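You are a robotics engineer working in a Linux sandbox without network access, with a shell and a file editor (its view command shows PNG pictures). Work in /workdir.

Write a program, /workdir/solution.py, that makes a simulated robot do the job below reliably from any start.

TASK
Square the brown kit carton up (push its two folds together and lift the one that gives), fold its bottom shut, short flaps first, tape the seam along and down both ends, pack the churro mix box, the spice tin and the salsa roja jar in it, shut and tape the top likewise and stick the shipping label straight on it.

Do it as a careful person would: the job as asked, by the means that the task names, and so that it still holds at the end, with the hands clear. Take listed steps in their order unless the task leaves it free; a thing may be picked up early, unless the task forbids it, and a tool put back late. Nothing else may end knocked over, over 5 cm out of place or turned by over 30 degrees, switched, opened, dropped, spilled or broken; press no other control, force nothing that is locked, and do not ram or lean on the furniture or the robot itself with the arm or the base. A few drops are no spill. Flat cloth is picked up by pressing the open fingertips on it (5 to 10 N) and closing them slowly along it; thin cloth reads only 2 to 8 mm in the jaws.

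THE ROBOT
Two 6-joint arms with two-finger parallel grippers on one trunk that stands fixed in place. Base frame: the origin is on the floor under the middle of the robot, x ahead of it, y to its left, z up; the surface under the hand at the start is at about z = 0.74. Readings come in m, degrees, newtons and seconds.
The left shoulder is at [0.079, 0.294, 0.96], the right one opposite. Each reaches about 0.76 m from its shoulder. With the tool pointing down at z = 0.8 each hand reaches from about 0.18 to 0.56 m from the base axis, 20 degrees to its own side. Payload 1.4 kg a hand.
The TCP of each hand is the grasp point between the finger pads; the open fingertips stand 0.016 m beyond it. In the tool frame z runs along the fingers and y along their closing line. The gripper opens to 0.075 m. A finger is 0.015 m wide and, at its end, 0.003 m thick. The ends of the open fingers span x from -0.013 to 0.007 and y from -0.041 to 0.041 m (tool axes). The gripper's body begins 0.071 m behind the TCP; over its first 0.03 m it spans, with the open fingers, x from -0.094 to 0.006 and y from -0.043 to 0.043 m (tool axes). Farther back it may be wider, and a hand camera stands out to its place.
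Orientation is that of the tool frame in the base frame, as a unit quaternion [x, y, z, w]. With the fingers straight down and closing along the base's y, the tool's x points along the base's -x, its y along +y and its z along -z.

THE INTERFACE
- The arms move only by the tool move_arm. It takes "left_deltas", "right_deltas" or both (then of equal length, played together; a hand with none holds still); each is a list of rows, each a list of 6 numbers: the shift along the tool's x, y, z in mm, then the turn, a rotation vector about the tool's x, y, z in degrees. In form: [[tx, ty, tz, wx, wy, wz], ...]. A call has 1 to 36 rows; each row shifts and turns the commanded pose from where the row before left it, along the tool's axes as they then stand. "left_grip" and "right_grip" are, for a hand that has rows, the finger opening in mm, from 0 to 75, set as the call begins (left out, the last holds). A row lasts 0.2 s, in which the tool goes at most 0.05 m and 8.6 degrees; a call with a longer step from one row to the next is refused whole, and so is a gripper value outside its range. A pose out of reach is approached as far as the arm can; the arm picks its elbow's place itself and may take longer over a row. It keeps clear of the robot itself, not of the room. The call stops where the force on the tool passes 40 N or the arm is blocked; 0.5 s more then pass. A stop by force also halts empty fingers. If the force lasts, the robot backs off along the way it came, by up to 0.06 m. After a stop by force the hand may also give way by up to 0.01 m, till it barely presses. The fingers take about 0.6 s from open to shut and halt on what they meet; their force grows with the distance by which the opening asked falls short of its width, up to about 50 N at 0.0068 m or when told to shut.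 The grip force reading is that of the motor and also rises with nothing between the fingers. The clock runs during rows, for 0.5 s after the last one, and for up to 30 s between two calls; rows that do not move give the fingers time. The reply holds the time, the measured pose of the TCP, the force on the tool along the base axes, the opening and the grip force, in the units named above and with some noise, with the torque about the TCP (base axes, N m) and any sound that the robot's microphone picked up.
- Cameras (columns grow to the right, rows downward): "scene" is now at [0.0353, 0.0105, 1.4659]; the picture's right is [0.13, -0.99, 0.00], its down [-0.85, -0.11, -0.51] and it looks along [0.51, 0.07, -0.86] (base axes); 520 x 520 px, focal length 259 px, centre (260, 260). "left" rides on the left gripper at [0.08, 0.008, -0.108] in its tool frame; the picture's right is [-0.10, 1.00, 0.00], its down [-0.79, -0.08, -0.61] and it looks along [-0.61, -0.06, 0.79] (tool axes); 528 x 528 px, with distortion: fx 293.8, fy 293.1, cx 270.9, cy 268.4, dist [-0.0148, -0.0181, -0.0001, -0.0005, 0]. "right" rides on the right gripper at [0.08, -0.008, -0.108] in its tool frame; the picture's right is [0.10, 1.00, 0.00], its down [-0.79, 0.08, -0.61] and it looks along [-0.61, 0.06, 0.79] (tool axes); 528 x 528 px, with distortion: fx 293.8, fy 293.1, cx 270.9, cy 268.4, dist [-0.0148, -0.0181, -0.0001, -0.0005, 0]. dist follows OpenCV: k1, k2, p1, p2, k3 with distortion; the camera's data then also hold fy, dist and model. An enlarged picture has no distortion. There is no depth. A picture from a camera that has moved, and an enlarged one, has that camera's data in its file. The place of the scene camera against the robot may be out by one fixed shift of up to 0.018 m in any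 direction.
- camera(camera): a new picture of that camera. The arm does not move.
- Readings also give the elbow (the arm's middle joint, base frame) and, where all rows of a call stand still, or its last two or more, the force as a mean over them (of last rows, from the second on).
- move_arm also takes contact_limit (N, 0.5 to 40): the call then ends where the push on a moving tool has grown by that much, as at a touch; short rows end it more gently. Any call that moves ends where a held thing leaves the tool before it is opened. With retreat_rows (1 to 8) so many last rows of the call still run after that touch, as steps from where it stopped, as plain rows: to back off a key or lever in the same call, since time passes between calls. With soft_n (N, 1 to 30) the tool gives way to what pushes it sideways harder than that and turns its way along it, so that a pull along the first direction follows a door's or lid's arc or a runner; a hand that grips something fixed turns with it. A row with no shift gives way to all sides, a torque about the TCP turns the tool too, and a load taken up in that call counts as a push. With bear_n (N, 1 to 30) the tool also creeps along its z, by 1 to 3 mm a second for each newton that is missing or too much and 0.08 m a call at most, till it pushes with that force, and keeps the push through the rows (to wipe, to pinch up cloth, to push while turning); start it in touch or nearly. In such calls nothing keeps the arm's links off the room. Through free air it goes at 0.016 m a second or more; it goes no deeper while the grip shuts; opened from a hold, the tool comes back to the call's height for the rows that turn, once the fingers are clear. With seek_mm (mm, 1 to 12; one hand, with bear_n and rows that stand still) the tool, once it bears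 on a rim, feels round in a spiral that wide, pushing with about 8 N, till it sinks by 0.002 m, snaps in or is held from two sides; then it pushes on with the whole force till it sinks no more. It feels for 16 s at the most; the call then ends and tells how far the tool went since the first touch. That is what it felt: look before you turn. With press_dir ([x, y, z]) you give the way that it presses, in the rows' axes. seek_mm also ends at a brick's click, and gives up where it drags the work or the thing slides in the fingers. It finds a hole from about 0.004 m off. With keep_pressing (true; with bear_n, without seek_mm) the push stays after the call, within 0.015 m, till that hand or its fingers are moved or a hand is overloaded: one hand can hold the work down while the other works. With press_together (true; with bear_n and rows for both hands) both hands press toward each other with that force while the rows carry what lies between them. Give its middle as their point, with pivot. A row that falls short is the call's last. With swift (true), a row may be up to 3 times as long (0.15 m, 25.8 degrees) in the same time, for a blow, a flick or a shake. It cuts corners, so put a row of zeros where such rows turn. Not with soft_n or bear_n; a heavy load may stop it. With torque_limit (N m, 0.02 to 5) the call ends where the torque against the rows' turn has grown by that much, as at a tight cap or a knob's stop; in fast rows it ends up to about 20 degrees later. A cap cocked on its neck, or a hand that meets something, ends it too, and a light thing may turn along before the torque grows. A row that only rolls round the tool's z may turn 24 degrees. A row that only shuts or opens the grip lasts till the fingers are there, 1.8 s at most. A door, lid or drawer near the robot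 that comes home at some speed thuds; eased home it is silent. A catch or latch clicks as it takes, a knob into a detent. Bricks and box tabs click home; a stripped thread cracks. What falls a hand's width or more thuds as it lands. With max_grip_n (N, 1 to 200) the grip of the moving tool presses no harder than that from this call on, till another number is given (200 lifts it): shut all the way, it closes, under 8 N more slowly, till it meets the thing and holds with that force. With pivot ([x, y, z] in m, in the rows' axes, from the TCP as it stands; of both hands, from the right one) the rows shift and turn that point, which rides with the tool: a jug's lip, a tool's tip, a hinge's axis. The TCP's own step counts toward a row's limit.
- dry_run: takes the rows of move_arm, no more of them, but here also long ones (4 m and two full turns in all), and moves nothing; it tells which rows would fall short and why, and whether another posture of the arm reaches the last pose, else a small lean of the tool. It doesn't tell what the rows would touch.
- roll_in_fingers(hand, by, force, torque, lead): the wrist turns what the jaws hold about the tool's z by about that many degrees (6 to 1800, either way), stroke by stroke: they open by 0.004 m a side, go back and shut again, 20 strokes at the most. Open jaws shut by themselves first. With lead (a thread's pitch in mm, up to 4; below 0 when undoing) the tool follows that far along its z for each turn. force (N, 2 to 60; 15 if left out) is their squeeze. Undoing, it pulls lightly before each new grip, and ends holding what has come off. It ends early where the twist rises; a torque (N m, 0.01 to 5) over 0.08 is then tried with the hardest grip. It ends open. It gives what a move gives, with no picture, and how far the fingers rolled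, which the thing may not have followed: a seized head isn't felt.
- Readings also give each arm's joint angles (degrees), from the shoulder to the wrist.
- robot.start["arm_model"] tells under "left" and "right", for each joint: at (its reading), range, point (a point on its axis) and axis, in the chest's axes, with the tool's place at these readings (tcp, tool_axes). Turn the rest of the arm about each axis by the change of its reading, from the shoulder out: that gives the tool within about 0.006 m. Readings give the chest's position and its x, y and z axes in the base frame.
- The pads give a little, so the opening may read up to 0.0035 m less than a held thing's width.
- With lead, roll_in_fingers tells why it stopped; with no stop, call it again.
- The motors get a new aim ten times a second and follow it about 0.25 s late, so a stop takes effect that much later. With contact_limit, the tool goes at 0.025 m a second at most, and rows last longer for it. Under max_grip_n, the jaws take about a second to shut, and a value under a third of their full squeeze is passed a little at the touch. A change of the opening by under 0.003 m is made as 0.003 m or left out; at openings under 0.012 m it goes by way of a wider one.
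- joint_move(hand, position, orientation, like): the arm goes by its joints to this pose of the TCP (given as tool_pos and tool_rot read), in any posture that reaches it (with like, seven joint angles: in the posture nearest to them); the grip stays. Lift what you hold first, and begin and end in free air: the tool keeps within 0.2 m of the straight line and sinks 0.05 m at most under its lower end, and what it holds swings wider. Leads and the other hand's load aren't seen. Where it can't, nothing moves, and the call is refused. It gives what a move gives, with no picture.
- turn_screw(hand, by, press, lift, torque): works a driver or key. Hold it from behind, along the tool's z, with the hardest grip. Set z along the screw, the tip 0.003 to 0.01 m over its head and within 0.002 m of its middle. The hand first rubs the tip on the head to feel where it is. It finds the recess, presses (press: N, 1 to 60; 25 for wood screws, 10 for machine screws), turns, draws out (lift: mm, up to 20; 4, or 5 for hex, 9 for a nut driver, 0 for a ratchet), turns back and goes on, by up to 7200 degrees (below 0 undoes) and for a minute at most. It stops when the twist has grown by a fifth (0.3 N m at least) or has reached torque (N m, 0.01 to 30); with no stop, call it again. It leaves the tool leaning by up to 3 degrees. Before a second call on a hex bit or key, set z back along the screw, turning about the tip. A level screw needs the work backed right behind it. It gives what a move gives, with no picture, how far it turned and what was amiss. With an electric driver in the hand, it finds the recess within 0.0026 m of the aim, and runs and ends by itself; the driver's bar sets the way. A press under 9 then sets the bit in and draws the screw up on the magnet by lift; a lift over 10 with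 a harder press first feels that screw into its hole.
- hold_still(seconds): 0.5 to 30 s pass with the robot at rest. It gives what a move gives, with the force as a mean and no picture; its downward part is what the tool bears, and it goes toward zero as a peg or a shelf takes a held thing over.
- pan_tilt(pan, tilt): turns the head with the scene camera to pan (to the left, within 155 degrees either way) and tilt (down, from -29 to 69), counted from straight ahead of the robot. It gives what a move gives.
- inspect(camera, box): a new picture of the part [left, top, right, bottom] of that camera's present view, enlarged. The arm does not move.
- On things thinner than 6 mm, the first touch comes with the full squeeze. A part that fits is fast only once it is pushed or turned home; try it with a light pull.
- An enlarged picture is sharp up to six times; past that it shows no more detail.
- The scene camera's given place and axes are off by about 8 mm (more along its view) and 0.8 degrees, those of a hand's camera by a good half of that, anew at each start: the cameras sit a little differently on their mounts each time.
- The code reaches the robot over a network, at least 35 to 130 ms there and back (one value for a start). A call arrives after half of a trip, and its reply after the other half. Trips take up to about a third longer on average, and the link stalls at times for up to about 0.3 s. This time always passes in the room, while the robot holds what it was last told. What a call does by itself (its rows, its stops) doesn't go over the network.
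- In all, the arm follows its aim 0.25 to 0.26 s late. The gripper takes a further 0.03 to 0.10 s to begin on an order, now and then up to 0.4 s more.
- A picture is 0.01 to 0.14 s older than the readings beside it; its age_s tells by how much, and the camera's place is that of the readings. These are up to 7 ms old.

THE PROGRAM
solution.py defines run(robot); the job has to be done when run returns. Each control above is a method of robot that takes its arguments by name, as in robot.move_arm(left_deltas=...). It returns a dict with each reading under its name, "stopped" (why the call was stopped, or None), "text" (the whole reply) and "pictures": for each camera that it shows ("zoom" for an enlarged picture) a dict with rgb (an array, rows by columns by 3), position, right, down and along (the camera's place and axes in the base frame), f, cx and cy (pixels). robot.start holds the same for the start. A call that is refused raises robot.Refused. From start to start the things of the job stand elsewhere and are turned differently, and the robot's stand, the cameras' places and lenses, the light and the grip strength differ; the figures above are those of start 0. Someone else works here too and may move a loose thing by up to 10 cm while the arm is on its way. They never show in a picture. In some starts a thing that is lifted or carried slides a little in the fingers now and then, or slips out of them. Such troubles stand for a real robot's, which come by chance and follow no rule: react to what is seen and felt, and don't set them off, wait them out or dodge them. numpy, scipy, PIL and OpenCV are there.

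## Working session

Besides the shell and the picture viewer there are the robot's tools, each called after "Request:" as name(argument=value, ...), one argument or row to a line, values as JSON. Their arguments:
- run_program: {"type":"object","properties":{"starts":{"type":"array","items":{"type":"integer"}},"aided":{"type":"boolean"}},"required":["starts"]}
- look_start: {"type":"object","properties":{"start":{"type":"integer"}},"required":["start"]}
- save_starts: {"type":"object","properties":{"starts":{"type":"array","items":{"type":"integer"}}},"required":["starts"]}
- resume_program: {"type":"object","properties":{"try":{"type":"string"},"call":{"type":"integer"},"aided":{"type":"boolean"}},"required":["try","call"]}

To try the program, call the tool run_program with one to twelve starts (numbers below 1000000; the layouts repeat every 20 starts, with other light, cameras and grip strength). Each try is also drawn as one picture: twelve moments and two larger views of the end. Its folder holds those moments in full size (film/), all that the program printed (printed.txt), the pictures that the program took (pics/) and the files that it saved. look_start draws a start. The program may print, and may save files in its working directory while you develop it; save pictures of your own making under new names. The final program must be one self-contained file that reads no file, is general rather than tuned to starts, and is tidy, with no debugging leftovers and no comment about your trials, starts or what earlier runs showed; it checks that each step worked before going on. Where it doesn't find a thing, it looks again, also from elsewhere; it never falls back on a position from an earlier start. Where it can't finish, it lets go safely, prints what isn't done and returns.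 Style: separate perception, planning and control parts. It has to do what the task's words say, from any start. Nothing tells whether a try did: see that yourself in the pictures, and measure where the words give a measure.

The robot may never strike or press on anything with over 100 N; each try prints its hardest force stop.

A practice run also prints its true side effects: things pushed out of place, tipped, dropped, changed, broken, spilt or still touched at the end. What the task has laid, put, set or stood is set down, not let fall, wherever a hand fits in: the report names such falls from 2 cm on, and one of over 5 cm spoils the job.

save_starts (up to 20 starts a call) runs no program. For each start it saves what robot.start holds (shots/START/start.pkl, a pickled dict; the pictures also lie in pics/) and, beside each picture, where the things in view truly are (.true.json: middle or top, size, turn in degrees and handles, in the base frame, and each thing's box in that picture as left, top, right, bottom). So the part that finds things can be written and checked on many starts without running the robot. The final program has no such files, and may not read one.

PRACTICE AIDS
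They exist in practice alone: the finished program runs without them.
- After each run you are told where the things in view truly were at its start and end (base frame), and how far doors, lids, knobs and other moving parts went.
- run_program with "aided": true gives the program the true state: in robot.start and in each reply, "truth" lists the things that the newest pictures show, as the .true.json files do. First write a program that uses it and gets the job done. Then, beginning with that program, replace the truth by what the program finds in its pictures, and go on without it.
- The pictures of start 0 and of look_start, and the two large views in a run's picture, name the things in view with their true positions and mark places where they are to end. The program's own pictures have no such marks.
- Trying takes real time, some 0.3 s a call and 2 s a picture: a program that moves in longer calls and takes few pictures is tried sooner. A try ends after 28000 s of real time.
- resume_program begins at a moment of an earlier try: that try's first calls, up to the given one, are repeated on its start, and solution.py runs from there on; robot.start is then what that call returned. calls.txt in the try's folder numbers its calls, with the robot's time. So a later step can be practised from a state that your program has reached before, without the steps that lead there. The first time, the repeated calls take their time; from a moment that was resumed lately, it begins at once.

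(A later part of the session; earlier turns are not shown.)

```bash
cd /workdir; cat src/54_carton.py
```

```text
# ======================================================================================
# Planning: strokes on the carton
# ======================================================================================

SKID = .006  # so far open, the right hand's lower finger rides on the table and the upper one meets the fold
FOLD_TIPS = {LEFT: fingertip(0, -1), RIGHT: fingertip(SKID, 1)}
SQUEEZE, CARTON_WEIGHT = 10., .9


def poses_of(aims):
    return np.array([aim.T for aim in aims])


def fold_aim(carton, hand, style, along, up, force=(0, 0), lean=51):
    """A fingertip at a place in the carton's cross-section."""
    tilt, skew = style
    R = rot(Z, skew) @ rot(X, tilt) @ frame(SIDE[hand] * sin(lean) * X - cos(lean) * Z, -Y)
    return Aim(carton.ground @ placed(R, FOLD_TIPS[hand], np.array([along, 0, up])),
               carton.ground[:3, :3] @ [force[0], 0, force[1]], FOLD_TIPS[hand])


def raising(carton, styles, corner, push, slack=0.):
    """Both hands on the two folds at this corner angle, pushed toward each other."""
    fold = np.array([LENGTH / 2, BOARD]) + (BREADTH + slack) * np.array([cos(corner), sin(corner)])
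    force = push * unit(fold + [LENGTH / 2, 0])
    lean = np.interp(corner, [50, 100], [51, 62])
    return {LEFT: fold_aim(carton, LEFT, styles[LEFT], -LENGTH / 2 - slack, .002, (force[0], -3), lean),
            RIGHT: fold_aim(carton, RIGHT, styles[RIGHT], *fold, -force)}


def skidding(carton, styles, off, up, push=0., press=0.):
    """Both hands beside the folds of the flat carton."""
    return {LEFT: fold_aim(carton, LEFT, styles[LEFT], -LENGTH / 2 - off, .002 + up, (push, -press)),
            RIGHT: fold_aim(carton, RIGHT, styles[RIGHT], LENGTH / 2 + BREADTH + off, .007 + up, (-push, -press))}


def squaring_strokes(carton, styles):
    steps = [skidding(carton, styles, .02, up) for up in (.04, 0)] + [raising(carton, styles, c, 0) for c in (30, 70, 100, 135)]
    return {hand: poses_of([step[hand] for step in steps]) for hand in HANDS}


def plan_squaring(places, table, solids):
    """For each place of the flat carton: each hand's tilt and skew for squaring it there, and a score."""
    styles = {LEFT: [(tilt, skew) for tilt in (0, 10, 20) for skew in (-15, 0, 15)], RIGHT: [(0, skew) for skew in (-25, -12, 0)]}
    origin = Carton((0, 0, 0), corner=FLAT)
    strokes = {hand: np.array([squaring_strokes(origin, dict.fromkeys(HANDS, style))[hand] for style in styles[hand]])
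               for hand in HANDS}
    dislikes = {hand: np.abs(np.array(styles[hand]) - [10 * (hand == LEFT), 0]).sum(1) / 100 for hand in HANDS}
    outline = edge_points(origin.faces())
    for place in places:
        T = planar(*place, 0)
        room = clearance(apply(T, outline), 0, solids[1:])
        if min(apply(T, [[-.14, 0, 0], [.29, 0, 0]])[:, 0]) < table[0] + .04 or room < .001:
            yield None, -9
        else:
            scores = {hand: graded(merit(hand, T @ strokes[hand], hand_balls(0), solids, .005), dislikes[hand]) for hand in HANDS}
            yield ({hand: styles[hand][scores[hand].argmax()] for hand in HANDS},
                   sum(score.max() for score in scores.values()) - 40 * max(.016 - room, 0))


def attitudes(directions, rolls=range(0, 360, 30)):
    return np.array([frame(z, Z + .01 * Y) @ rot(Z, roll) for z in directions for roll in rolls])


def cone(axis, angles):
    """Directions at these angles from an axis."""
    axes = frame(axis, np.array([.3, .5, .8]))
    return [axes @ (sin(a) * heading(b) + cos(a) * Z) for a in angles for b in np.arange(0, 360, min(360, 15 / (sin(a) + .01)))]


def touching(hand, strokes, boards, solids, width=0., spare=0.):
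    """The merit of strokes (n, steps, 4, 4) in which only the tips may touch each step's boards, or come within the spare distance."""
    balls = hand_balls(width)
    merits = merit(hand, strokes, balls, solids, .012)
    away = np.linalg.norm(balls[:, None, :3] - [fingertip(width, finger) for finger in (-1, 1)], axis=-1).min(1)
    body = np.c_[balls[:, :3], balls[:, 3] + np.minimum(.08 * away - .002, .004)][away > .012]
    for k, step in enumerate(boards):
        keep = merits > 0
        middles, radii = arm_balls(hand, inverse(hand, strokes[keep, k])[0], body)
        merits[keep] = np.minimum(merits[keep], (clearance(middles, radii, step) + .005 - spare) / (.008 + spare))
    return merits


def at_tips(axes, points, tip=fingertip()):
    """Tool poses (n, steps, 4, 4) with axes (n, steps or 1, 3, 3) that have the tip at the points (steps, 3)."""
    axes = np.broadcast_to(axes, (len(axes), len(points), 3, 3))
    poses = np.broadcast_to(np.eye(4), axes.shape[:2] + (4, 4)).copy()
    poses[..., :3, :3], poses[..., :3, 3] = axes, points - axes @ tip
    return poses


def approached(strokes, shifts, steps=(0,)):
    """Strokes (n, steps, 4, 4) followed by the poses from which they are begun or to which they are left."""
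    extra = strokes[:, steps].copy()
    extra[..., :3, 3] += shifts
    return np.concatenate([strokes, extra], 1)


def graded(merits, dislikes):
    return np.where(merits > 0, merits - dislikes, -9)


def pick(strokes, merits, dislikes):
    scores = graded(merits, dislikes)
    return strokes[scores.argmax()], scores.max()


def strained(hand, poses, forces):
    """The joint angles that are commanded for the fingertips to exert the forces, and the share of each that they then exert."""
    q = inverse(hand, poses)[0]
    yielding, share = straining(hand, q, fingertip(), forces)
    return q + yielding, share


STRAINED_SLACK = .012  # the robot keeps the commanded postures apart as well, but they need less room


def pick_pair(strokes, scores, balls, enough=.03, forces=None):
    """The best stroke of each hand among those in which the two arms keep apart, step by step."""
    best, bodies = {}, {}
    for hand in HANDS:
        usable = np.flatnonzero(scores[hand] > -9)
        if not len(usable):
            return None, -9
        poses = strokes[hand][usable]
        q = np.stack([inverse(hand, poses)[0]] + ([strained(hand, poses, forces[hand][usable])[0]] if forces else []), 1)
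        middles, radii = arm_balls(hand, q, balls[hand])
        intrusion = (radii - SIDE[hand] * middles[..., 1]).max(-1).mean((1, 2))
        chosen = np.union1d(*(np.argsort(weight * intrusion - scores[hand][usable])[:12] for weight in (0, 25)))
        best[hand], bodies[hand] = usable[chosen], (middles[chosen], radii)
    slack = STRAINED_SLACK * np.arange(1 + bool(forces))
    room = np.array([(apart((middles, bodies[LEFT][1]), bodies[RIGHT]).min(-1) + slack).min(-1) for middles in bodies[LEFT][0]])
    joint = graded(np.minimum(1.5 * room / enough - .5, 1), 1 - (scores[LEFT][best[LEFT], None] + scores[RIGHT][best[RIGHT]]) / 2)
    chosen = np.unravel_index(joint.argmax(), joint.shape)
    return {hand: strokes[hand][best[hand][k]] for hand, k in zip(HANDS, chosen)}, joint.max()


PAD_SLANTS = [(0, 0)] + [(r * cos(a), r * sin(a)) for r in (7, 14) for a in range(0, 360, 45)]  # up to here the rubber meets a board
BARE_SLANTS = [(r * cos(a), r * sin(a)) for r in (28, 42, 55) for a in range(0, 360, 45)]


def slanted(normal, slants, rolls=range(0, 360, 30)):
    """Tool axes that lean from a board's inward normal by these angles toward the tool's x and y, and how far they lean."""
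    leans = np.array([turn([y, -x, 0]) for x, y in slants])
    return (attitudes([normal], rolls)[:, None] @ leans).reshape(-1, 3, 3), np.tile(np.linalg.norm(slants, axis=1), len(rolls))


def sliding_way(flat, goal, solids):
    """The places through which the flat carton comes to the goal, on a bow where that takes it round something."""
    outline = edge_points(flat.but(place=(0, 0, 0)).faces())
    shares = np.linspace(0, 1, 9)[:, None]

    def way(bow):
        return flat.place + shares * (goal - flat.place) + 4 * shares * (1 - shares) * bow

    def score(bow):
        room = clearance(np.array([apply(planar(*place, 0), outline) for place in way(bow)[1:-1]]), 0, solids[1:])
        return np.minimum(room, .02).sum() - np.abs(bow) @ [.1, .1, .0003]

    return way(max(np.array(list(itertools.product((0, -.02, -.04), (0, -.03), (0, 6)))), key=score))[::2]


def plan_sliding(start, goal, table, solids):
    """Fingertips pressed on the flat carton along its way, and their opening: both hands steer it, or else the right one draws it."""
    path = np.array([planar(*place, TABLE) for place in sliding_way(start, goal.place, solids)])

    def presses(hand, alongs, slants, width):
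        axes, leans = slanted(-Z, slants)
        spots = np.array([(x, y, .009 + .02 * max(x, 0)) for x in alongs for y in (0, -.035, -.075)])
        strokes = np.concatenate([path @ at_tips(axes[:, None], spot[None]) for spot in spots])
        merits = merit(hand, approached(strokes, .03 * Z), hand_balls(width), solids, .012) * (strokes[..., 0, 3].min(1) > table[0] + .03)
        return strokes, graded(merits, np.tile(leans / 50, len(spots)) + np.repeat(3 * np.abs(spots - [alongs[0], 0, 0]).sum(1), len(axes)))

    if abs(goal.place[2] - start.place[2]) > 5:
        strokes, scores = {}, {}
        for hand, alongs in ((LEFT, (-.06, -.085, -.02)), (RIGHT, (.17, .22))):
            strokes[hand], scores[hand] = presses(hand, alongs, PAD_SLANTS, 0)
        poses, score = pick_pair(strokes, scores, dict.fromkeys(HANDS, hand_balls(0)))
        if score > -9:
            return (poses, 0), score
    strokes, scores = presses(RIGHT, (.075, .03, .12), [(0, 0), (8, 0), (15, 0), (-12, 0)], OPEN)
    return ({RIGHT: strokes[scores.argmax()]}, OPEN), scores.max()


def turning_path(start, goal, angle, lift):
    """Poses of the carton as it is lifted, rolled about its length and set down."""
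    corners = apply(inv(start.T), start.faces().reshape(-1, 3))
    path = [start.T]
    for t in np.linspace(0, 1, 2 + max(1, abs(angle) // 22)):
        place = start.place + (goal.place - start.place) * t
        middle = start.T[:3, 3] + (goal.T[:3, 3] - start.T[:3, 3]) * t
        R = rot(Z, place[2] - start.place[2]) @ start.T[:3, :3] @ rot(X, angle * t)
        path.append(pose([*middle[:2], TABLE + lift - (corners @ R[2]).min()], R))
    return np.array(path + [pose(goal.T[:3, 3], path[-1][:3, :3])])


LEADING_GAP = .07  # of the fingers round a flap


def plan_flap_grip(carton, end, wall, path, bends, solids):
    """A hand that holds a flap, bent out by these angles along the carton's path: its poses, then those to come from and to leave to."""
    side = rot(Y, 180 - 90 * WALLS.index(wall))
    crease = side @ ([0, end * LONG_HINGE, (BREADTH + BOARD) / 2] if wall in LONG else [0, end * SHORT_HINGE, (LENGTH + BOARD) / 2])
    flaps = path @ np.array([pose(crease, side @ rot(X, end * bend)) for bend in bends])
    styles = np.array(list(itertools.product((0, -.022, .022, -.04, .04), (.042, .053, .064), range(-60, 61, 10), (-1, 1))))
    grips = np.array([pose([along, end * out, 0], rot(Z, lean) @ frame(-end * Y, sign * X)) for along, out, lean, sign in styles])
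    balls = hand_balls(LEADING_GAP)
    flap = solid(np.eye(4), [LENGTH if wall in LONG else BREADTH, 2 * FLAP, 0])
    fitting = clearance(np.array([apply(grip, balls[:, :3]) for grip in grips]), balls[:, 3], [flap]) > .007
    styles, grips = styles[fitting], grips[fitting]
    strokes = approached(flaps @ grips[:, None], .06 * end * np.array([path[0, :3, 1], flaps[-1, :3, 1]]), (0, -1))
    others = sheets(np.delete(carton.faces(), 4 + 2 * WALLS.index(wall) + (end > 0), 0))
    boards = [[(T @ inv(carton.T) @ board, half) for board, half in others] for T in (*path, path[0], path[-1])]
    plans = []
    for hand in HANDS:
        merits = np.minimum(*(touching(hand, strokes[:, steps], [boards[k] for k in steps], solids, width, .01)
                              for steps, width in (([0, -3, -2, -1], LEADING_GAP), (range(1, len(path) - 1), BOARD))))
        crossing = np.maximum(-SIDE[hand] * apply_all(strokes[:, 0], -.2 * Z)[:, 1], 0)
        poses, score = pick(strokes, merits, np.abs(styles - [0, .042, 0, 0]) @ [6, 8, .003, 0] + 4 * crossing + .3 * (wall in SHORT))
        plans.append(((hand, poses), score))
    return max(plans, key=lambda plan: plan[1])


def plan_leading(start, goal, solids):
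    """Sliding the carton by one of the flaps that stand out."""
    path = turning_path(start, goal, 0, .002)
    if start.stance == LYING:
        flaps = itertools.product([-1] * (not start.base) + [1] * bool(start.long.max() < 20), ("back", *SHORT))
    else:
        flaps = [(1, wall) for wall, angle in zip(LONG, start.long) if angle < 20]
    return max((plan_flap_grip(start, *flap, path, np.zeros(len(path)), solids) for flap in flaps),
               key=lambda plan: plan[1], default=(None, -9))


STANDING = np.array([(0, 18, 0), (20, 3, .004), (40, 0, .016), (60, 4, .018), (78, 7, .012), (78, 7, 0), (90, -4, 0)])  # roll, flap's bend, lift


def plan_standing(lying, goal, solids):
    """Rolling the carton up by the upper flap of its near end; its far lower edge is set down first."""
    corners = apply(inv(lying.T), lying.faces().reshape(-1, 3))
    edge = np.array([0, corners[:, 1].max(), -FLANK])
    upright = pose(goal.T[:3, 3], goal.ground[:3, :3] @ rot(X, -90))
    path = []
    for roll, _, lift in STANDING:
        t = min(roll / STANDING[-2, 0], 1)
        R = rot(Z, t * (goal.place[2] - lying.place[2])) @ lying.T[:3, :3] @ rot(X, -roll)
        path.append(placed(R, edge, apply(lying.T, edge) * (1 - t) + apply(upright, edge) * t + lift * Z))
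    return plan_flap_grip(lying, -1, "back", np.array(path), STANDING[:, 1], solids)


TURNING_GAPS = .07, .055, .04  # of the left fingers


def plan_turning(start, goal, angle, solids):
    """For a carton with a shut end: the left hand's two fingertips turn it, the right hand's one is its pivot."""
    path = turning_path(start, goal, angle, .015 if angle else .003)
    ends = {hand: apply_all(path, -SIDE[hand] * END * X) for hand in HANDS}
    boards = [[solid(T, [2 * END, .25, 2 * FLANK])] for T in path]
    styles = np.array(list(itertools.product([-14, -7, 0, 6, 12] + [-45, -30, 28, 40] * (not angle), range(0, 360, 15))))
    grips = np.array([rot(X, roll) @ frame(X, Z) @ rot(Y, skew) for skew, roll in styles])
    left = at_tips(path[:, :3, :3] @ grips[:, None], ends[LEFT])
    outward = .025 * path[[0, -1], :3, 0]
    picks = [(*pick(left, touching(LEFT, approached(left, -outward, (0, -1)), boards, solids, width),
                    np.abs(styles[:, 0]) / 70 + 15 * (TURNING_GAPS[0] - width)), width) for width in TURNING_GAPS]
    left, left_score, width = max(picks, key=lambda found: found[1])
    yaws = np.array([rot(Z, azimuth(T[:3, 0])) for T in path])
    axes, leans = slanted(-X, PAD_SLANTS + BARE_SLANTS)
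    right = at_tips(yaws @ axes[:, None], ends[RIGHT])
    right, right_score = pick(right, touching(RIGHT, approached(right, outward, (0, -1)), boards, solids), leans / 100)
    return ({LEFT: left, RIGHT: right}, path[:, :3, 0], width), min(left_score, right_score)


def on_flap(carton, wall, angle, radius, along=0.):
    """A point on the outside of an upper flap that is folded in by the angle, and the way to push it."""
    out = {"left": -X, "right": X, "front": Y, "back": -Y}[wall]
    hinge = out * LENGTH / 2 + (SHORT_HINGE - LONG_HINGE) * Z if wall in SHORT else out * BREADTH / 2
    normal = out * cos(angle) + Z * sin(angle)
    point = hinge + radius * (Z * cos(angle) - out * sin(angle)) + BOARD * normal + along * (Y if wall in SHORT else X)
    return apply(carton.lid, point), -carton.lid[:3, :3] @ normal


def against_flap(carton, wall, steps, axes, along):
    """For shut fingers with axes (n, steps or 1, 3, 3) that just touch a flap at each angle and radius: the strokes, the flap's
    normals, how far the tips stay off it because its edge meets the fingers' side, and the ways in which they push."""
    points, normals = map(np.array, zip(*(on_flap(carton, wall, angle, radius, along) for angle, radius in steps)))
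    radial = np.array([on_flap(carton, wall, angle, radius + 1, along)[0] for angle, radius in steps]) - points
    strokes = at_tips(axes, points)
    out, ahead = (np.einsum("nsij,si->nsj", strokes[..., :3, :3], axis) @ (finger_edges(0) - fingertip()).T for axis in (radial, normals))
    off, more = (np.where(out < reach - np.array(steps)[:, 1:], ahead, 0).max(-1) for reach in (FLAP, FLAP + .01))
    strokes[..., :3, 3] -= off[..., None] * normals
    return strokes, normals, off, unit(.01 * normals - (more - off)[..., None] * radial)


CREASED = 27  # the angle at which a short flap rests after its creasing


def plan_creasing(carton, wall, solids):
    """Bending a flap in between the jaws, which unlike a push cannot set a loose carton askew."""
    plans = []
    for deepest in (54, 50, 45):
        bends = -np.array([0, .33 * deepest, .66 * deepest, deepest, CREASED])
        plan, score = plan_flap_grip(carton, 1, wall, np.array([carton.T] * len(bends)), bends, solids)
        plans.append((plan, score + (deepest - 47) / 10 * (score > -9)))
    return max(plans, key=lambda plan: plan[1])


def plan_overbending(carton, solids):
    """Each hand bends its creased short flap far past level with its shut fingers, which may lie along it at last."""
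    steps = [(0, .058), (30, .058), (58, .056), (85, .052), (108, .052), (128, .055), (152, .058)]
    boards = [sheets(carton.but(short=max(angle, CREASED)).faces()) for angle, _ in steps[:-2]]
    boards += 2 * [sheets(carton.faces()[[0, 2, 5, 9]])]
    styles = np.array(list(itertools.product(range(0, 24, 4), (-20, -10, 0, 10, 20), (-20, -10, 0, 10, 20))))
    strokes, scores, pushes = {}, {}, {}
    for hand in HANDS:
        axes = np.array([carton.lid[:3, :3] @ rot(X, roll) @ rot(Y, -SIDE[hand] * lean) @ frame(-Z, heading(yaw - 90))
                         for lean, yaw, roll in styles])
        strokes[hand], pushes[hand], off, _ = against_flap(carton, hand, steps, axes[:, None], -.025)
        merits = touching(hand, strokes[hand], boards, solids)
        scores[hand] = graded(merits, np.abs(styles - [8, 0, 0]) @ [.01, .005, .008] + 60 * np.maximum(off[:, -1] - .004, 0))
    poses, score = pick_pair(strokes, scores, dict.fromkeys(HANDS, hand_balls(0)), .02)
    return (poses, pushes), score


ALONG_SEAM = {LEFT: -.055, RIGHT: .015}  # where each hand works on the long flaps
PLOUGHING = [(0, .06), (18, .056), (36, .054), (54, .055), (72, .056), (90, .053)]
GRIPPING_GAP, HOLDING_GAP = .06, .042  # of the left fingers round the near flap, and on both flaps
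PINNING, BACKING = 19., 4.5  # the forces that hold the flaps down, and the carton against a push
SPREADING = 10, 11, 13, PINNING
SPRUNG = 50  # the angle to which a shut long flap springs back


def ploughs(carton, hand, axes):
    """Strokes, with the poses to come from, in which the shut fingers' side bears steeply on a long flap's edge; and their pushes."""
    strokes, _, _, pushes = against_flap(carton, "back" if hand == LEFT else "front", PLOUGHING, axes, ALONG_SEAM[hand])
    return approached(strokes, -.025 * pushes[:, :1]), pushes


def plan_long_flaps(carton, solids):
    """The right hand ploughs the far flap down while the left grips the near one, and pins it while the left ploughs the near one
    down, twists on the spot and spreads its fingers over both."""
    R, count = carton.lid[:3, :3], len(PLOUGHING)

    def boards(far, near):
        return sheets(carton.but(short=90, long=np.minimum([far, near], 90)).faces())

    def awkward(pushes):
        return np.abs(np.degrees(np.arcsin(-pushes[:, :3, 2])) - 50).max(1) / 30

    def weak(hand, poses):
        return 5 * (1 - strained(hand, poses, -PINNING * Z)[1])

    def steady(strokes, *forces):
        return np.broadcast_to(forces, (len(strokes), len(forces), 3))

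    pins = attitudes(cone(unit([-.5, .1, -1]), (0, 12, 24)), range(0, 360, 20))
    axes = np.concatenate([R @ np.array([rot(X, roll * share) for share in (1, 1, 1, 1, .8, 0)]) @ pins[:, None] for roll in (0, 15, 30, 42)])
    right, pushes = ploughs(carton, RIGHT, axes)
    usable = awkward(pushes) < .8
    right, pushes = right[usable], pushes[usable]
    merits = touching(RIGHT, right, [boards(angle + 25, 0) for angle, _ in PLOUGHING] + [boards(0, 0)], solids)
    swinging = sheets([carton.but(long=angle).faces()[9] for angle in (30, 45)])
    passing = clearance(*arm_balls(RIGHT, inverse(RIGHT, right[:, count - 1])[0], hand_balls(0)), swinging)
    merits = np.minimum(merits, (passing - .014) / .018)
    scores = {RIGHT: graded(merits, awkward(pushes) + 1 + right[:, count - 1, 2, 2] + weak(RIGHT, right[:, count - 1]))}
    forces = {RIGHT: np.concatenate([10 * pushes, steady(right, 0 * Z, *[R @ [0, -BACKING, -PINNING]] * count, *[-PINNING * Z] * 5)], 1)}

    styles = np.array(list(itertools.product((10, 20, 28, 36, 45), (-10, 0, 10, 20), (-60, -90), (0, 10, 20))))
    leans = np.array([rot(Y, -lean) @ frame(-Z, -X) for lean in styles[:, 0]])
    holds = np.array([rot(Z, yaw) for yaw in styles[:, 1]]) @ leans

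    def twisted(share, least=0):
        return np.array([R @ rot(X, max(roll * share, least)) @ hold @ rot(Z, twist * share) for hold, (_, _, twist, roll) in zip(holds, styles)])[:, None]

    left, pushes = ploughs(carton, LEFT, twisted(1))
    grip, normal = on_flap(carton, "back", 0, .048, ALONG_SEAM[LEFT])
    spot = on_flap(carton, "back", *PLOUGHING[-1], ALONG_SEAM[LEFT])[0][None]
    left = np.concatenate([left, at_tips(twisted(.5, 8), spot), at_tips(twisted(0, 8), spot),
                           *(at_tips(twisted(0, roll), spot, fingertip(HOLDING_GAP, -1)) for roll in (8, 0)),
                           approached(at_tips(R @ leans[:, None], grip[None] + BOARD / 2 * normal, 0 * Z), .055 * Z)], 1)
    merits = touching(LEFT, left, [boards(90, angle + 25) for angle, _ in PLOUGHING], solids)
    scores[LEFT] = graded(merits, awkward(pushes) + np.abs(styles[:, :2] - [20, 0]) @ [.01, .005] + weak(LEFT, left[:, count + 4]))
    forces[LEFT] = np.concatenate([steady(left, *[R @ [0, BACKING, -4]] * (count + 1)), 10 * pushes, steady(left, 0 * Z, *np.outer(SPREADING, -Z))], 1)
    steps = {LEFT: [-2] * (count + 1) + [*range(count + 5)], RIGHT: [*range(count + 1)] + [count - 1] * (count + 5)}
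    poses, score = pick_pair({LEFT: left[:, steps[LEFT]], RIGHT: right[:, steps[RIGHT]]}, scores,
                             {LEFT: hand_balls(HOLDING_GAP), RIGHT: hand_balls(0)}, .02, forces)
    if poses is None:
        return None, score
    strokes = {LEFT: poses[LEFT][count + 1:-4], RIGHT: poses[RIGHT][:count + 1]}
    pushes = {hand: ploughs(carton, hand, strokes[hand][None, :count, :3, :3])[1][0] for hand in HANDS}
    return (poses[LEFT][0], strokes, pushes, poses[LEFT][-4:]), score


def gun_pose(roller, way, elevation):
    """The upright gun with its roller at a point; at elevation 0 the handle leads along the way."""
    u = -(way * cos(elevation) + Z * sin(elevation))
    v = Z * cos(elevation) - way * sin(elevation)
    return placed(np.c_[u, v, np.cross(u, v)], ROLLER, roller)


BEND = np.pi / 2 * ROLLER_RADIUS  # the roller's way round an edge
BRINK, TAIL = END + BEND + .012, END + BEND + .052  # where the tape is pressed on a wall, from above down
FIRST_WALL, LAST_WALLS = 112, (2, 10, 18, 26)  # the gun's elevation on the right wall, and the choices on the left one
TAPE_WAY = [[(-TAIL, FIRST_WALL), (-BRINK, FIRST_WALL)], [(-END + .016, 100), (-.06, 95), (-.02, 92)],
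            [(-.02, 92), (.018, 68), (.055, 40), (END - .022, 6)]]  # places and elevations up to the left wall
CUTTING = [(TAIL + .015, 40, .008), (TAIL + .015, 65, .02), (TAIL + .015, 65, .05)]
TAPING_GRASP = gun_grasp(1, -2)
LAYING, HOLDING = 6.5, np.array([-2.5, 0, -17])  # the forces with which tape is rolled on, and the carton held against that


def on_seam(carton, along, elevation, off=0.):
    """The gun with its roller on the tape's way, counted from the middle toward the left end, and the way to press."""
    past = abs(along) - END
    angle = 90 * np.clip(past / BEND, 0, 1)
    normal = -np.sign(along) * sin(angle) * X + cos(angle) * Z
    touch = np.array([-np.clip(along, -END, END), 0, BOARD - max(past - BEND, 0)])
    roller = apply(carton.lid, touch + (ROLLER_RADIUS + off) * normal)
    return gun_pose(roller, -carton.lid[:3, 0], elevation), -carton.lid[:3, :3] @ normal


def plan_taping(carton, solids):
    """The gun's elevation on the left wall, and the left hand's hold on the top meanwhile."""
    axes = attitudes(cone(-Z, (0, 15, 28, 40, 50)))
    spots = np.array(list(itertools.product((-.08, -.045, 0), (-.05, 0, .04), [BOARD])))
    holds = np.concatenate([at_tips(axes[:, None], apply(carton.lid, [spot])) for spot in spots])
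    merits = touching(LEFT, approached(holds, .03 * Z), [sheets(carton.but(short=90, long=90).faces())], solids)
    holds, spots, merits = holds[merits > 0, 0], spots.repeat(len(axes), 0)[merits > 0], merits[merits > 0]
    force, bare = carton.lid[:3, :3] @ HOLDING, hand_balls(gripped_width(GUN))
    commanded, share = strained(LEFT, holds, force)
    lefts = [arm_balls(LEFT, q, hand_balls(0)) for q in (inverse(LEFT, holds)[0], commanded)]
    dislikes = 1.2 * (1 + holds[:, 2, 2]) + 2 * np.abs(spots[:, 1]) + 3 * (1 - share)
    plans = []
    for last in LAST_WALLS * bool(len(holds)):
        steps = [on_seam(carton, along, last, off) for along, off in ((END + BEND, .02), (BRINK, 0), (TAIL + .012, 0))]
        q, margin = inverse(RIGHT, np.array([gun @ TAPING_GRASP for gun, _ in steps]))
        pressing = q + straining(RIGHT, q, apply(inv(TAPING_GRASP), ROLLER), (LAYING + 1) * steps[-1][1])[0]
        rights = arm_balls(RIGHT, q, np.vstack([bare, thing_balls(GUN, inv(TAPING_GRASP))])), arm_balls(RIGHT, np.vstack([q, pressing]), bare)
        own = min(clearance(*rights[1], PLATFORM).min() / .015, (margin.min() - 2) / 8, 1)
        if own > 0:
            room = np.min([apart(left, (middle, radii)) for left, (middles, radii) in zip(lefts, rights) for middle in middles], 0)
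            hold, score = pick(holds, np.minimum(np.minimum(merits, own), (room - .012) / .022), dislikes)
            plans.append(((last, Aim(hold, force)), score))
    return max(plans, key=lambda plan: plan[1], default=(None, -9))


def tapability(carton, solids):
    """Positive where both arms can shut and tape the carton, even if it turns a little meanwhile."""
    cartons = [carton.but(place=carton.place + [0, 0, yaw]) for yaw in (-3, 3)]
    guns = [on_seam(turned, *step)[0] for turned in cartons for step in (*sum(TAPE_WAY, []), *CUTTING)]
    return min((inverse(RIGHT, guns @ TAPING_GRASP)[1].min() - 4) / 10, plan_taping(cartons[1], solids)[1] + .2,
               plan_long_flaps(carton, solids)[1])
```

```bash
cd /workdir; cat src/60_rig.py src/75_roller.py
```

```text
# ======================================================================================
# Control: the robot, moved in true (calibrated) poses
# ======================================================================================

ROW_TIME, ROW_SHIFT, ROW_TURN, ROWS_A_CALL = .2, .048, 8.2, 36


class Stopped(Failure):
    """The robot ended a move early."""


class Load:
    """What a hand carries: its name, its pose in the tool frame, its weight and where that acts."""

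    def __init__(self, name, T, weight=0., middle=(0, 0, 0)):
        self.name, self.T, self.weight, self.middle = name, T, weight, apply(T, middle)


class Rig:
    def __init__(self, robot, room):
        self.robot, self.room, self.calibration = robot, room, Calibration()
        self.reply, self.read_poses, self.readings, self.widths = {}, {}, {}, {}
        self.read(robot.start)
        self.commanded = dict(self.read_poses)
        self.aims = {hand: Aim(self.tool(hand)) for hand in HANDS}
        self.shares = dict.fromkeys(HANDS, 1.)  # of the aims' forces
        self.openings = dict(self.widths)
        self.loads = {hand: None for hand in HANDS}
        self.routes = {hand: [] for hand in HANDS}
        self.scene = robot.start["pictures"]["scene"]

    def read(self, reply):
        self.reply = reply
        for hand in HANDS:
            self.read_poses[hand] = pose(reply[hand + "_tool_pos"], Rotation.from_quat(reply[hand + "_tool_rot"]).as_matrix())
            self.readings[hand] = np.delete(reply[hand + "_joint angles"], 2)
            exact = inverse(hand, self.read_poses[hand])[0]
            if np.abs(exact - self.readings[hand]).max() < .5:
                self.readings[hand] = exact
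            self.widths[hand] = reply[hand + "_gripper_width"]

    def angles(self, hand):
        return self.readings[hand] + self.calibration.offsets[hand]

    def tool(self, hand):
        return forward(hand, self.angles(hand))

    def balls(self, hand, width=None):
        load = self.loads[hand]
        carried = thing_balls(load.name, load.T) if load else NO_BALLS
        return np.vstack([hand_balls(self.widths[hand] if width is None else width), carried])

    def body(self, hand):
        return arm_balls(hand, self.angles(hand), self.balls(hand))

    def recalibrate(self, calibration):
        self.calibration = calibration
        self.aims = {hand: Aim(self.tool(hand)) for hand in HANDS}

    def command_for(self, hand, q, aim=None, share=1.):
        """The pose to command so that the arm comes to rest at the true angles q, with a share of the aim's force."""
        ahead = q - self.calibration.offsets[hand]
        if self.loads[hand]:
            ahead = ahead + give(hand, q, self.loads[hand].middle, self.loads[hand].weight * Z)
        if aim is not None and aim.force.any():
            ahead = ahead + share * straining(hand, q, aim.at, aim.force)[0]
        return forward(hand, np.clip(ahead, LIMITS[:, 0] + .5, LIMITS[:, 1] - .5))

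    def rows(self, hand, poses):
        steps = [inv(a) @ b for a, b in zip([self.commanded[hand], *poses], poses)]
        return [np.r_[1000 * step[:3, 3], rotation_vector(step[:3, :3])].tolist() for step in steps]

    def send(self, commands, openings=None, **options):
        """Plays equally long lists of commanded poses, one per row."""
        for first in range(0, max(len(poses) for poses in commands.values()), ROWS_A_CALL):
            call = dict(options)
            for hand, poses in commands.items():
                poses = poses[first:first + ROWS_A_CALL]
                call[hand + "_deltas"], self.commanded[hand] = self.rows(hand, poses), poses[-1]
                if first == 0 and hand in (openings or {}):
                    self.openings[hand] = openings[hand]
                    call[hand + "_grip"] = 1000 * float(openings[hand])
            self.read(self.robot.move_arm(**call))
            stop = self.reply["stopped"]
            if stop:
                self.commanded = dict(self.read_poses)
                self.aims = {hand: Aim(self.tool(hand)) for hand in HANDS}
                raise Stopped(stop)

    def crowded(self, commands, openings):
        """Whether the robot would cut the rows short because a commanded arm meets the other one or the trunk."""
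        bodies = [arm_balls(hand, inverse(hand, np.array(commands.get(hand, [self.commanded[hand]])))[0],
                            hand_balls(max(self.widths[hand], openings.get(hand, 0)))) for hand in HANDS]
        if apart(*bodies).min() > .03 and all(clearance(*body, PLATFORM).min() > .008 for body in bodies):
            return False
        rows = {hand + "_deltas": self.rows(hand, poses[::-1 - len(poses) // 12][::-1]) for hand, poses in commands.items()}
        return "would meet" in self.robot.dry_run(**rows)["text"]

    def along(self, paths, share, speed, turning):
        """The commands, row by row, that take the hands through their aims with a share of the forces."""
        commands = {hand: [] for hand in paths}
        last, aims = dict(self.commanded), dict(self.aims)

        def command(hand, aim):
            return self.command_for(hand, reaching(hand, aim.T), aim, share)

        for k in range(max(len(path) for path in paths.values())):
            goals = {hand: path[min(k, len(path) - 1)] for hand, path in paths.items()}
            ends = {hand: command(hand, aim) for hand, aim in goals.items()}
            spans = np.array([gap(last[hand], ends[hand]) for hand in paths]).max(0)
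            count = max(1, int(np.ceil((spans / [speed, turning]).max() / ROW_TIME - .1)))
            for hand in paths:
                drift = inv(command(hand, aims[hand])) @ last[hand]
                for t in np.arange(1, count + 1) / count:
                    commands[hand].append(command(hand, aims[hand].toward(goals[hand], t)) @ between(drift, np.eye(4), t))
            last.update(ends)
            aims.update(goals)
        return commands

    def stroke(self, paths, speed=.12, turning=35, openings=None, wait=0., heedless=False, **options):
        """Takes the hands through their lists of aims or poses, in step and in straight lines; with less force where they crowd."""
        paths = {hand: [a if isinstance(a, Aim) else Aim(a) for a in path] for hand, path in paths.items()}
        pressing = {hand: [aim] for hand, aim in self.aims.items() if aim.force.any()}
        for share in (1, .88, .76, .64, .5):
            commands = self.along(paths if share == 1 else {**pressing, **paths}, share, speed, turning)
            if heedless or not self.crowded(commands, openings or {}):
                break
        else:
            raise Failure("the robot is in its own way")
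        self.aims.update({hand: path[-1] for hand, path in paths.items()})
        self.shares.update(dict.fromkeys(commands, share))
        rest = round(wait / ROW_TIME)
        self.send(self.paced({hand: poses + poses[-1:] * rest for hand, poses in commands.items()}), openings, **options)

    def relax(self):
        """Ends all pressing, and reckons anew from where the hands then are."""
        self.stroke({hand: [self.tool(hand)] for hand in HANDS}, heedless=True)
        for hand in HANDS:
            if gap(self.tool(hand), self.aims[hand].T)[0] > .012:
                self.commanded[hand], self.aims[hand] = self.command_for(hand, self.angles(hand)), Aim(self.tool(hand))

    def paced(self, commands, factor=1):
        """Splits the rows that are too long."""
        result = {hand: [] for hand in commands}
        last = dict(self.commanded)
        for poses in zip(*commands.values()):
            spans = np.array([gap(last[hand], T) for hand, T in zip(commands, poses)]).max(0)
            count = int((spans / [ROW_SHIFT, ROW_TURN]).max() / factor) + 1
            for hand, T in zip(commands, poses):
                result[hand] += [between(last[hand], T, (k + 1) / count) for k in range(count)]
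                last[hand] = T
        return result

    def grip(self, openings, wait=.4, **options):
        self.send({hand: [self.commanded[hand]] * max(1, round(wait / ROW_TIME)) for hand in openings}, openings, **options)

    def pause(self, seconds):
        while seconds > .4:
            self.read(self.robot.hold_still(seconds=min(seconds, 30.)))
            seconds -= 30

    def travel(self, goals, openings=None):
        """Brings the hands to their poses through free air, together where they can."""
        changes = {hand: width for hand, width in (openings or {}).items() if abs(width - self.openings[hand]) > .001}
        if changes:
            self.grip(changes, .2, max_grip_n=200)
        solids = self.room.without()
        balls = {hand: self.balls(hand, changes.get(hand)) for hand in HANDS}
        targets = {hand: reaching(hand, T) for hand, T in goals.items()}
        for order in itertools.permutations(goals):
            at, routes = {hand: self.angles(hand) for hand in HANDS}, {}
            try:
                for hand in order:
                    other = arm_balls(OTHER[hand], at[OTHER[hand]], balls[OTHER[hand]])
                    routes[hand] = find_route(hand, at[hand], targets[hand], balls[hand], solids, other, self.routes[hand])
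                    at[hand] = targets[hand]
                break
            except Failure:
                if order[-1] == next(iter(goals)):
                    raise
        self.routes.update(routes)
        pace = 1 if any(self.loads[hand] for hand in goals) else 2
        rows = {hand: self.timed(hand, route, pace) for hand, route in routes.items()}
        if len(rows) == 2:
            first, second = order
            for delay in range(len(rows[first]) + 1):
                timing = {first: rows[first], second: rows[second][:1] * delay + rows[second]}
                count = max(len(q) for q in timing.values())
                timing = {hand: np.array(q + q[-1:] * (count - len(q))) for hand, q in timing.items()}
                if apart(*(arm_balls(hand, timing[hand], balls[hand]) for hand in HANDS)).min() > .03:
                    break
            rows = timing
        commands = {hand: [self.command_for(hand, q) for q in angles[1:]] for hand, angles in rows.items()}
        self.aims.update({hand: Aim(T) for hand, T in goals.items()})
        self.send(self.paced(commands, pace), **({"swift": True} if pace > 1 else {}))
        for hand, T in goals.items():
            if (np.array(gap(self.tool(hand), T)) > np.array([.007, 2.5]) * (2 if self.loads[hand] else 1)).any():
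                self.restate(hand)
            if (np.array(gap(self.tool(hand), T)) > [.025, 10]).any():
                raise Failure(f"the {hand} hand does not arrive")

    def restate(self, hand):
        """Gives the commanded pose outright; rows only add to it, and the robot loses it at every stop."""
        T = self.commanded[hand]
        with contextlib.suppress(self.robot.Refused):
            self.read(self.robot.joint_move(hand=hand, position=T[:3, 3].tolist(), like=list(self.reply[hand + "_joint angles"]),
                                            orientation=Rotation.from_matrix(T[:3, :3]).as_quat().tolist()))

    @staticmethod
    def timed(hand, route, pace):
        """The joint angles at each row of a route, slower around its corners."""
        rows = [route[0]]
        for a, b in zip(route, route[1:]):
            tools = forward(hand, np.linspace(a, b, 9))
            span = max((np.array(gap(p, q)) / [ROW_SHIFT, ROW_TURN]).max() for p, q in zip(tools, tools[1:])) * 8.3
            steps = np.ones(int(span / pace) + 1 + (pace > 1))
            steps[[0, -1]] = 1 / pace
            rows += [a + (b - a) * t for t in np.cumsum(steps) / steps.sum()]
        return rows

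    def settle(self, *hands, within=.002):
        """Moves hands that stand in free air by what they still lack to their aims."""
        commands = {}
        for hand in hands:
            lack = self.aims[hand].T @ inv(self.tool(hand))
            distance, angle = gap(self.aims[hand].T, self.tool(hand))
            if distance > within or angle > 1.5:
                commands[hand] = [lack @ self.commanded[hand]]
        if commands:
            self.send(self.paced(commands))

    def holds(self, hand):
        """Whether the jaws are still as far apart as their load keeps them."""
        load = self.loads[hand]
        return load is not None and (load.name == LABEL or abs(self.widths[hand] - gripped_width(load.name)) < .007)

    def idle(self, hand):
        return self.loads[hand] is None and not self.aims[hand].force.any()

    def lag(self, hand):
        """From where the aimed point of the tool is to where it should be."""
        aim = self.aims[hand]
        return apply(aim.T, aim.at) - apply(self.tool(hand), aim.at)

    def exerted(self, hand):
        """The force that the aimed point of the tool exerts, judged by the yielding of the joints."""
        aim, q = self.aims[hand], self.angles(hand)
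        share = self.shares[hand] * straining(hand, q, aim.at, aim.force)[1]
        return share * aim.force + np.linalg.solve(compliance(hand, q, aim.at), self.lag(hand))

    def lift_off(self, hand, height=.04):
        """Ends a downward press where the hand has come to be, so that it drags nothing along."""
        here = shifted(self.aims[hand].T, -self.lag(hand) * [1, 1, 0])
        self.stroke({hand: [here, raised(hand, here, height)]}, speed=.15)

    def heard(self, sound):
        return any(sound in line.partition("heard:")[2] for line in self.reply["text"].splitlines())

    def force_for(self, hand, shift):
        """The force that takes the aimed point of the tool most of this way against a steady resistance."""
        return np.linalg.solve(compliance(hand, self.angles(hand), self.aims[hand].at) + .001 * np.eye(3), shift)

    def face_table(self):
        """Turns the head, where the scene camera rides on it, to the middle of the table."""
        if "head pan, tilt" in self.robot.start:
            self.read(self.robot.pan_tilt(pan=-15, tilt=57))
            self.scene = self.robot.camera(camera="scene")["pictures"]["scene"]

    def view(self, camera, around=None, bare=()):
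        """A new view; the scene camera's is enlarged to the given points. What a bare hand holds is not masked."""
        if around is None:
            picture = self.robot.camera(camera=camera)["pictures"][camera]
        else:
            whole = View("scene", self.scene, picture_pose(self.scene) @ self.calibration.errors["scene"])
            uv, size = whole.project(around), np.array(whole.rgb.shape[1::-1])
            low, high = np.clip(uv.min(0), 0, size - 60), np.clip(uv.max(0), 60, size)
            picture = self.robot.inspect(camera="scene", box=[int(c) for c in (*low, *high)])["pictures"]["zoom"]
        view = View(camera, picture, picture_pose(picture))
        view.readings = dict(self.readings)
        view.mount = view.T if camera == "scene" else inv(self.read_poses[camera]) @ view.T
        view.T = self.calibration.camera_pose(view)
        for hand in HANDS:
            view.hide(*(arm_balls(hand, self.angles(hand), hand_balls(self.widths[hand])) if hand in bare else self.body(hand)))
        if camera == "scene" and np.linalg.norm(view.T[:2, 3]) > .2:
            view.hide(np.linspace([0, 0, .6], [0, 0, 1.45], 30), np.full(30, .035))
            view.hide(np.array([[.03, y, 1.47] for y in (-.05, 0, .05)]), np.full(3, .06))
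        return view


# ======================================================================================
# Control: the tape gun's roller
# ======================================================================================

FEELING = 2.5  # a touch too light for tape to stick


class Roller:
    """Guides the roller along the tape's way.

    Sight and touch tell how far it is off its reckoned place: by one shift in the room and one that turns with the gun.
    """

    def __init__(self, rig, carton):
        self.rig, self.carton = rig, carton
        self.errors, self.doubt = np.zeros(6), np.diag([.007, .007, .007, .009, .006, .004]) ** 2
        self.aside, self.drag, self.left_lag = 0., 0., None
        self.follow()

    def gun(self):
        return self.rig.tool(RIGHT) @ self.rig.loads[RIGHT].T

    def error(self, gun):
        return self.errors[:3] + gun[:3, :3] @ self.errors[3:]

    def learn(self, direction, value, noise):
        """Takes in the error that was measured along a direction, and tells by how much that was a surprise."""
        row = np.r_[direction, direction @ self.gun()[:3, :3]]
        gain, surprise = self.doubt @ row / (row @ self.doubt @ row + noise ** 2), value - row @ self.errors
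        self.errors, self.doubt = self.errors + gain * surprise, self.doubt - np.outer(gain, row @ self.doubt)
        return surprise

    def follow(self):
        """While the left hand holds the carton, it feels how that sways or slides."""
        lag = None if self.rig.idle(LEFT) else self.rig.lag(LEFT) * [1, 1, 0]
        if lag is not None and self.left_lag is not None:
            self.carton = self.carton.but(place=self.carton.place + self.left_lag - lag)
        self.left_lag = lag

    def sight(self):
        """Measures the gun with the scene camera, unless its hub is hidden."""
        view = self.rig.view("scene", apply(self.gun(), HUB) + .06 * CORNERS, bare=[RIGHT])
        values, directions, fit = find_hub(view, self.gun())
        if fit > SURE:
            for direction, value in zip(directions, values):
                self.learn(direction, value, .005)

    def aim(self, along, elevation, off=0., force=0., drag=0.):
        gun, push = on_seam(self.carton, along, elevation, off)
        held = self.rig.loads[RIGHT].T
        return Aim(shifted(gun, self.aside * gun[:3, 2] - self.error(gun)) @ inv(held),
                   force * push + drag * np.cross(push, gun[:3, 2]), apply(held, ROLLER))

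    def come(self, along, elevation):
        self.rig.travel({RIGHT: self.aim(along, elevation, .035).T})
        self.sight()
        self.glide((along, elevation, .01))

    def glide(self, *steps):
        """Takes the roller through places (along, elevation, off) without pressing."""
        self.rig.stroke({RIGHT: [self.aim(*step) for step in steps]})
        self.follow()

    def bear(self, along, elevation, force=LAYING, rolling=False):
        """Presses at a place, or rolls to it; tells how much deeper than expected the roller went."""
        rig = self.rig
        rig.stroke({RIGHT: [self.aim(along, elevation, 0, force, rolling * self.drag)]}, speed=.1)
        self.follow()
        gun, push = on_seam(self.carton, along, elevation)
        error = (apply(gun, ROLLER) - apply(self.gun(), ROLLER)) @ push
        if rolling and error - self.error(gun) @ push < -.015:
            raise Failure("the roller has run off the carton")
        self.doubt[:3, :3] += .003 ** 2 * np.outer(push, push)
        self.drag = rolling * np.clip(rig.exerted(RIGHT) @ np.cross(push, gun[:3, 2]), -1.5, 2.5)
        return -self.learn(push, error, .001)

    def feel(self, along, elevation):
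        """Feels for the carton and stays just off it."""
        for _ in range(4):
            deeper = self.bear(along, elevation, FEELING)
            self.glide((along, elevation, .002))
            if deeper < .008:
                return
        raise Failure("the roller does not meet the carton")

    def land(self, along, elevation):
        """Comes down on the carton from close by, since a press from afar makes the roller swerve."""
        self.feel(along, elevation)
        self.bear(along, elevation)

    def roll(self, places, taped):
        """Rolls from the first place through the others. Where no tape is heard to run on bare card, it tries again to either side."""
        for start, end in zip(places, places[1:]):
            for swerve in (0, .013, -.026, None):
                self.bear(*end, LAYING + .5 * bool(swerve), rolling=True)
                if taped or self.rig.heard("rip"):
                    break
                if swerve is None:
                    raise Failure("the tape does not take")
                self.glide((*end, .01))
                self.aside += swerve
                self.glide((*start, .01))
                self.land(*start)
```

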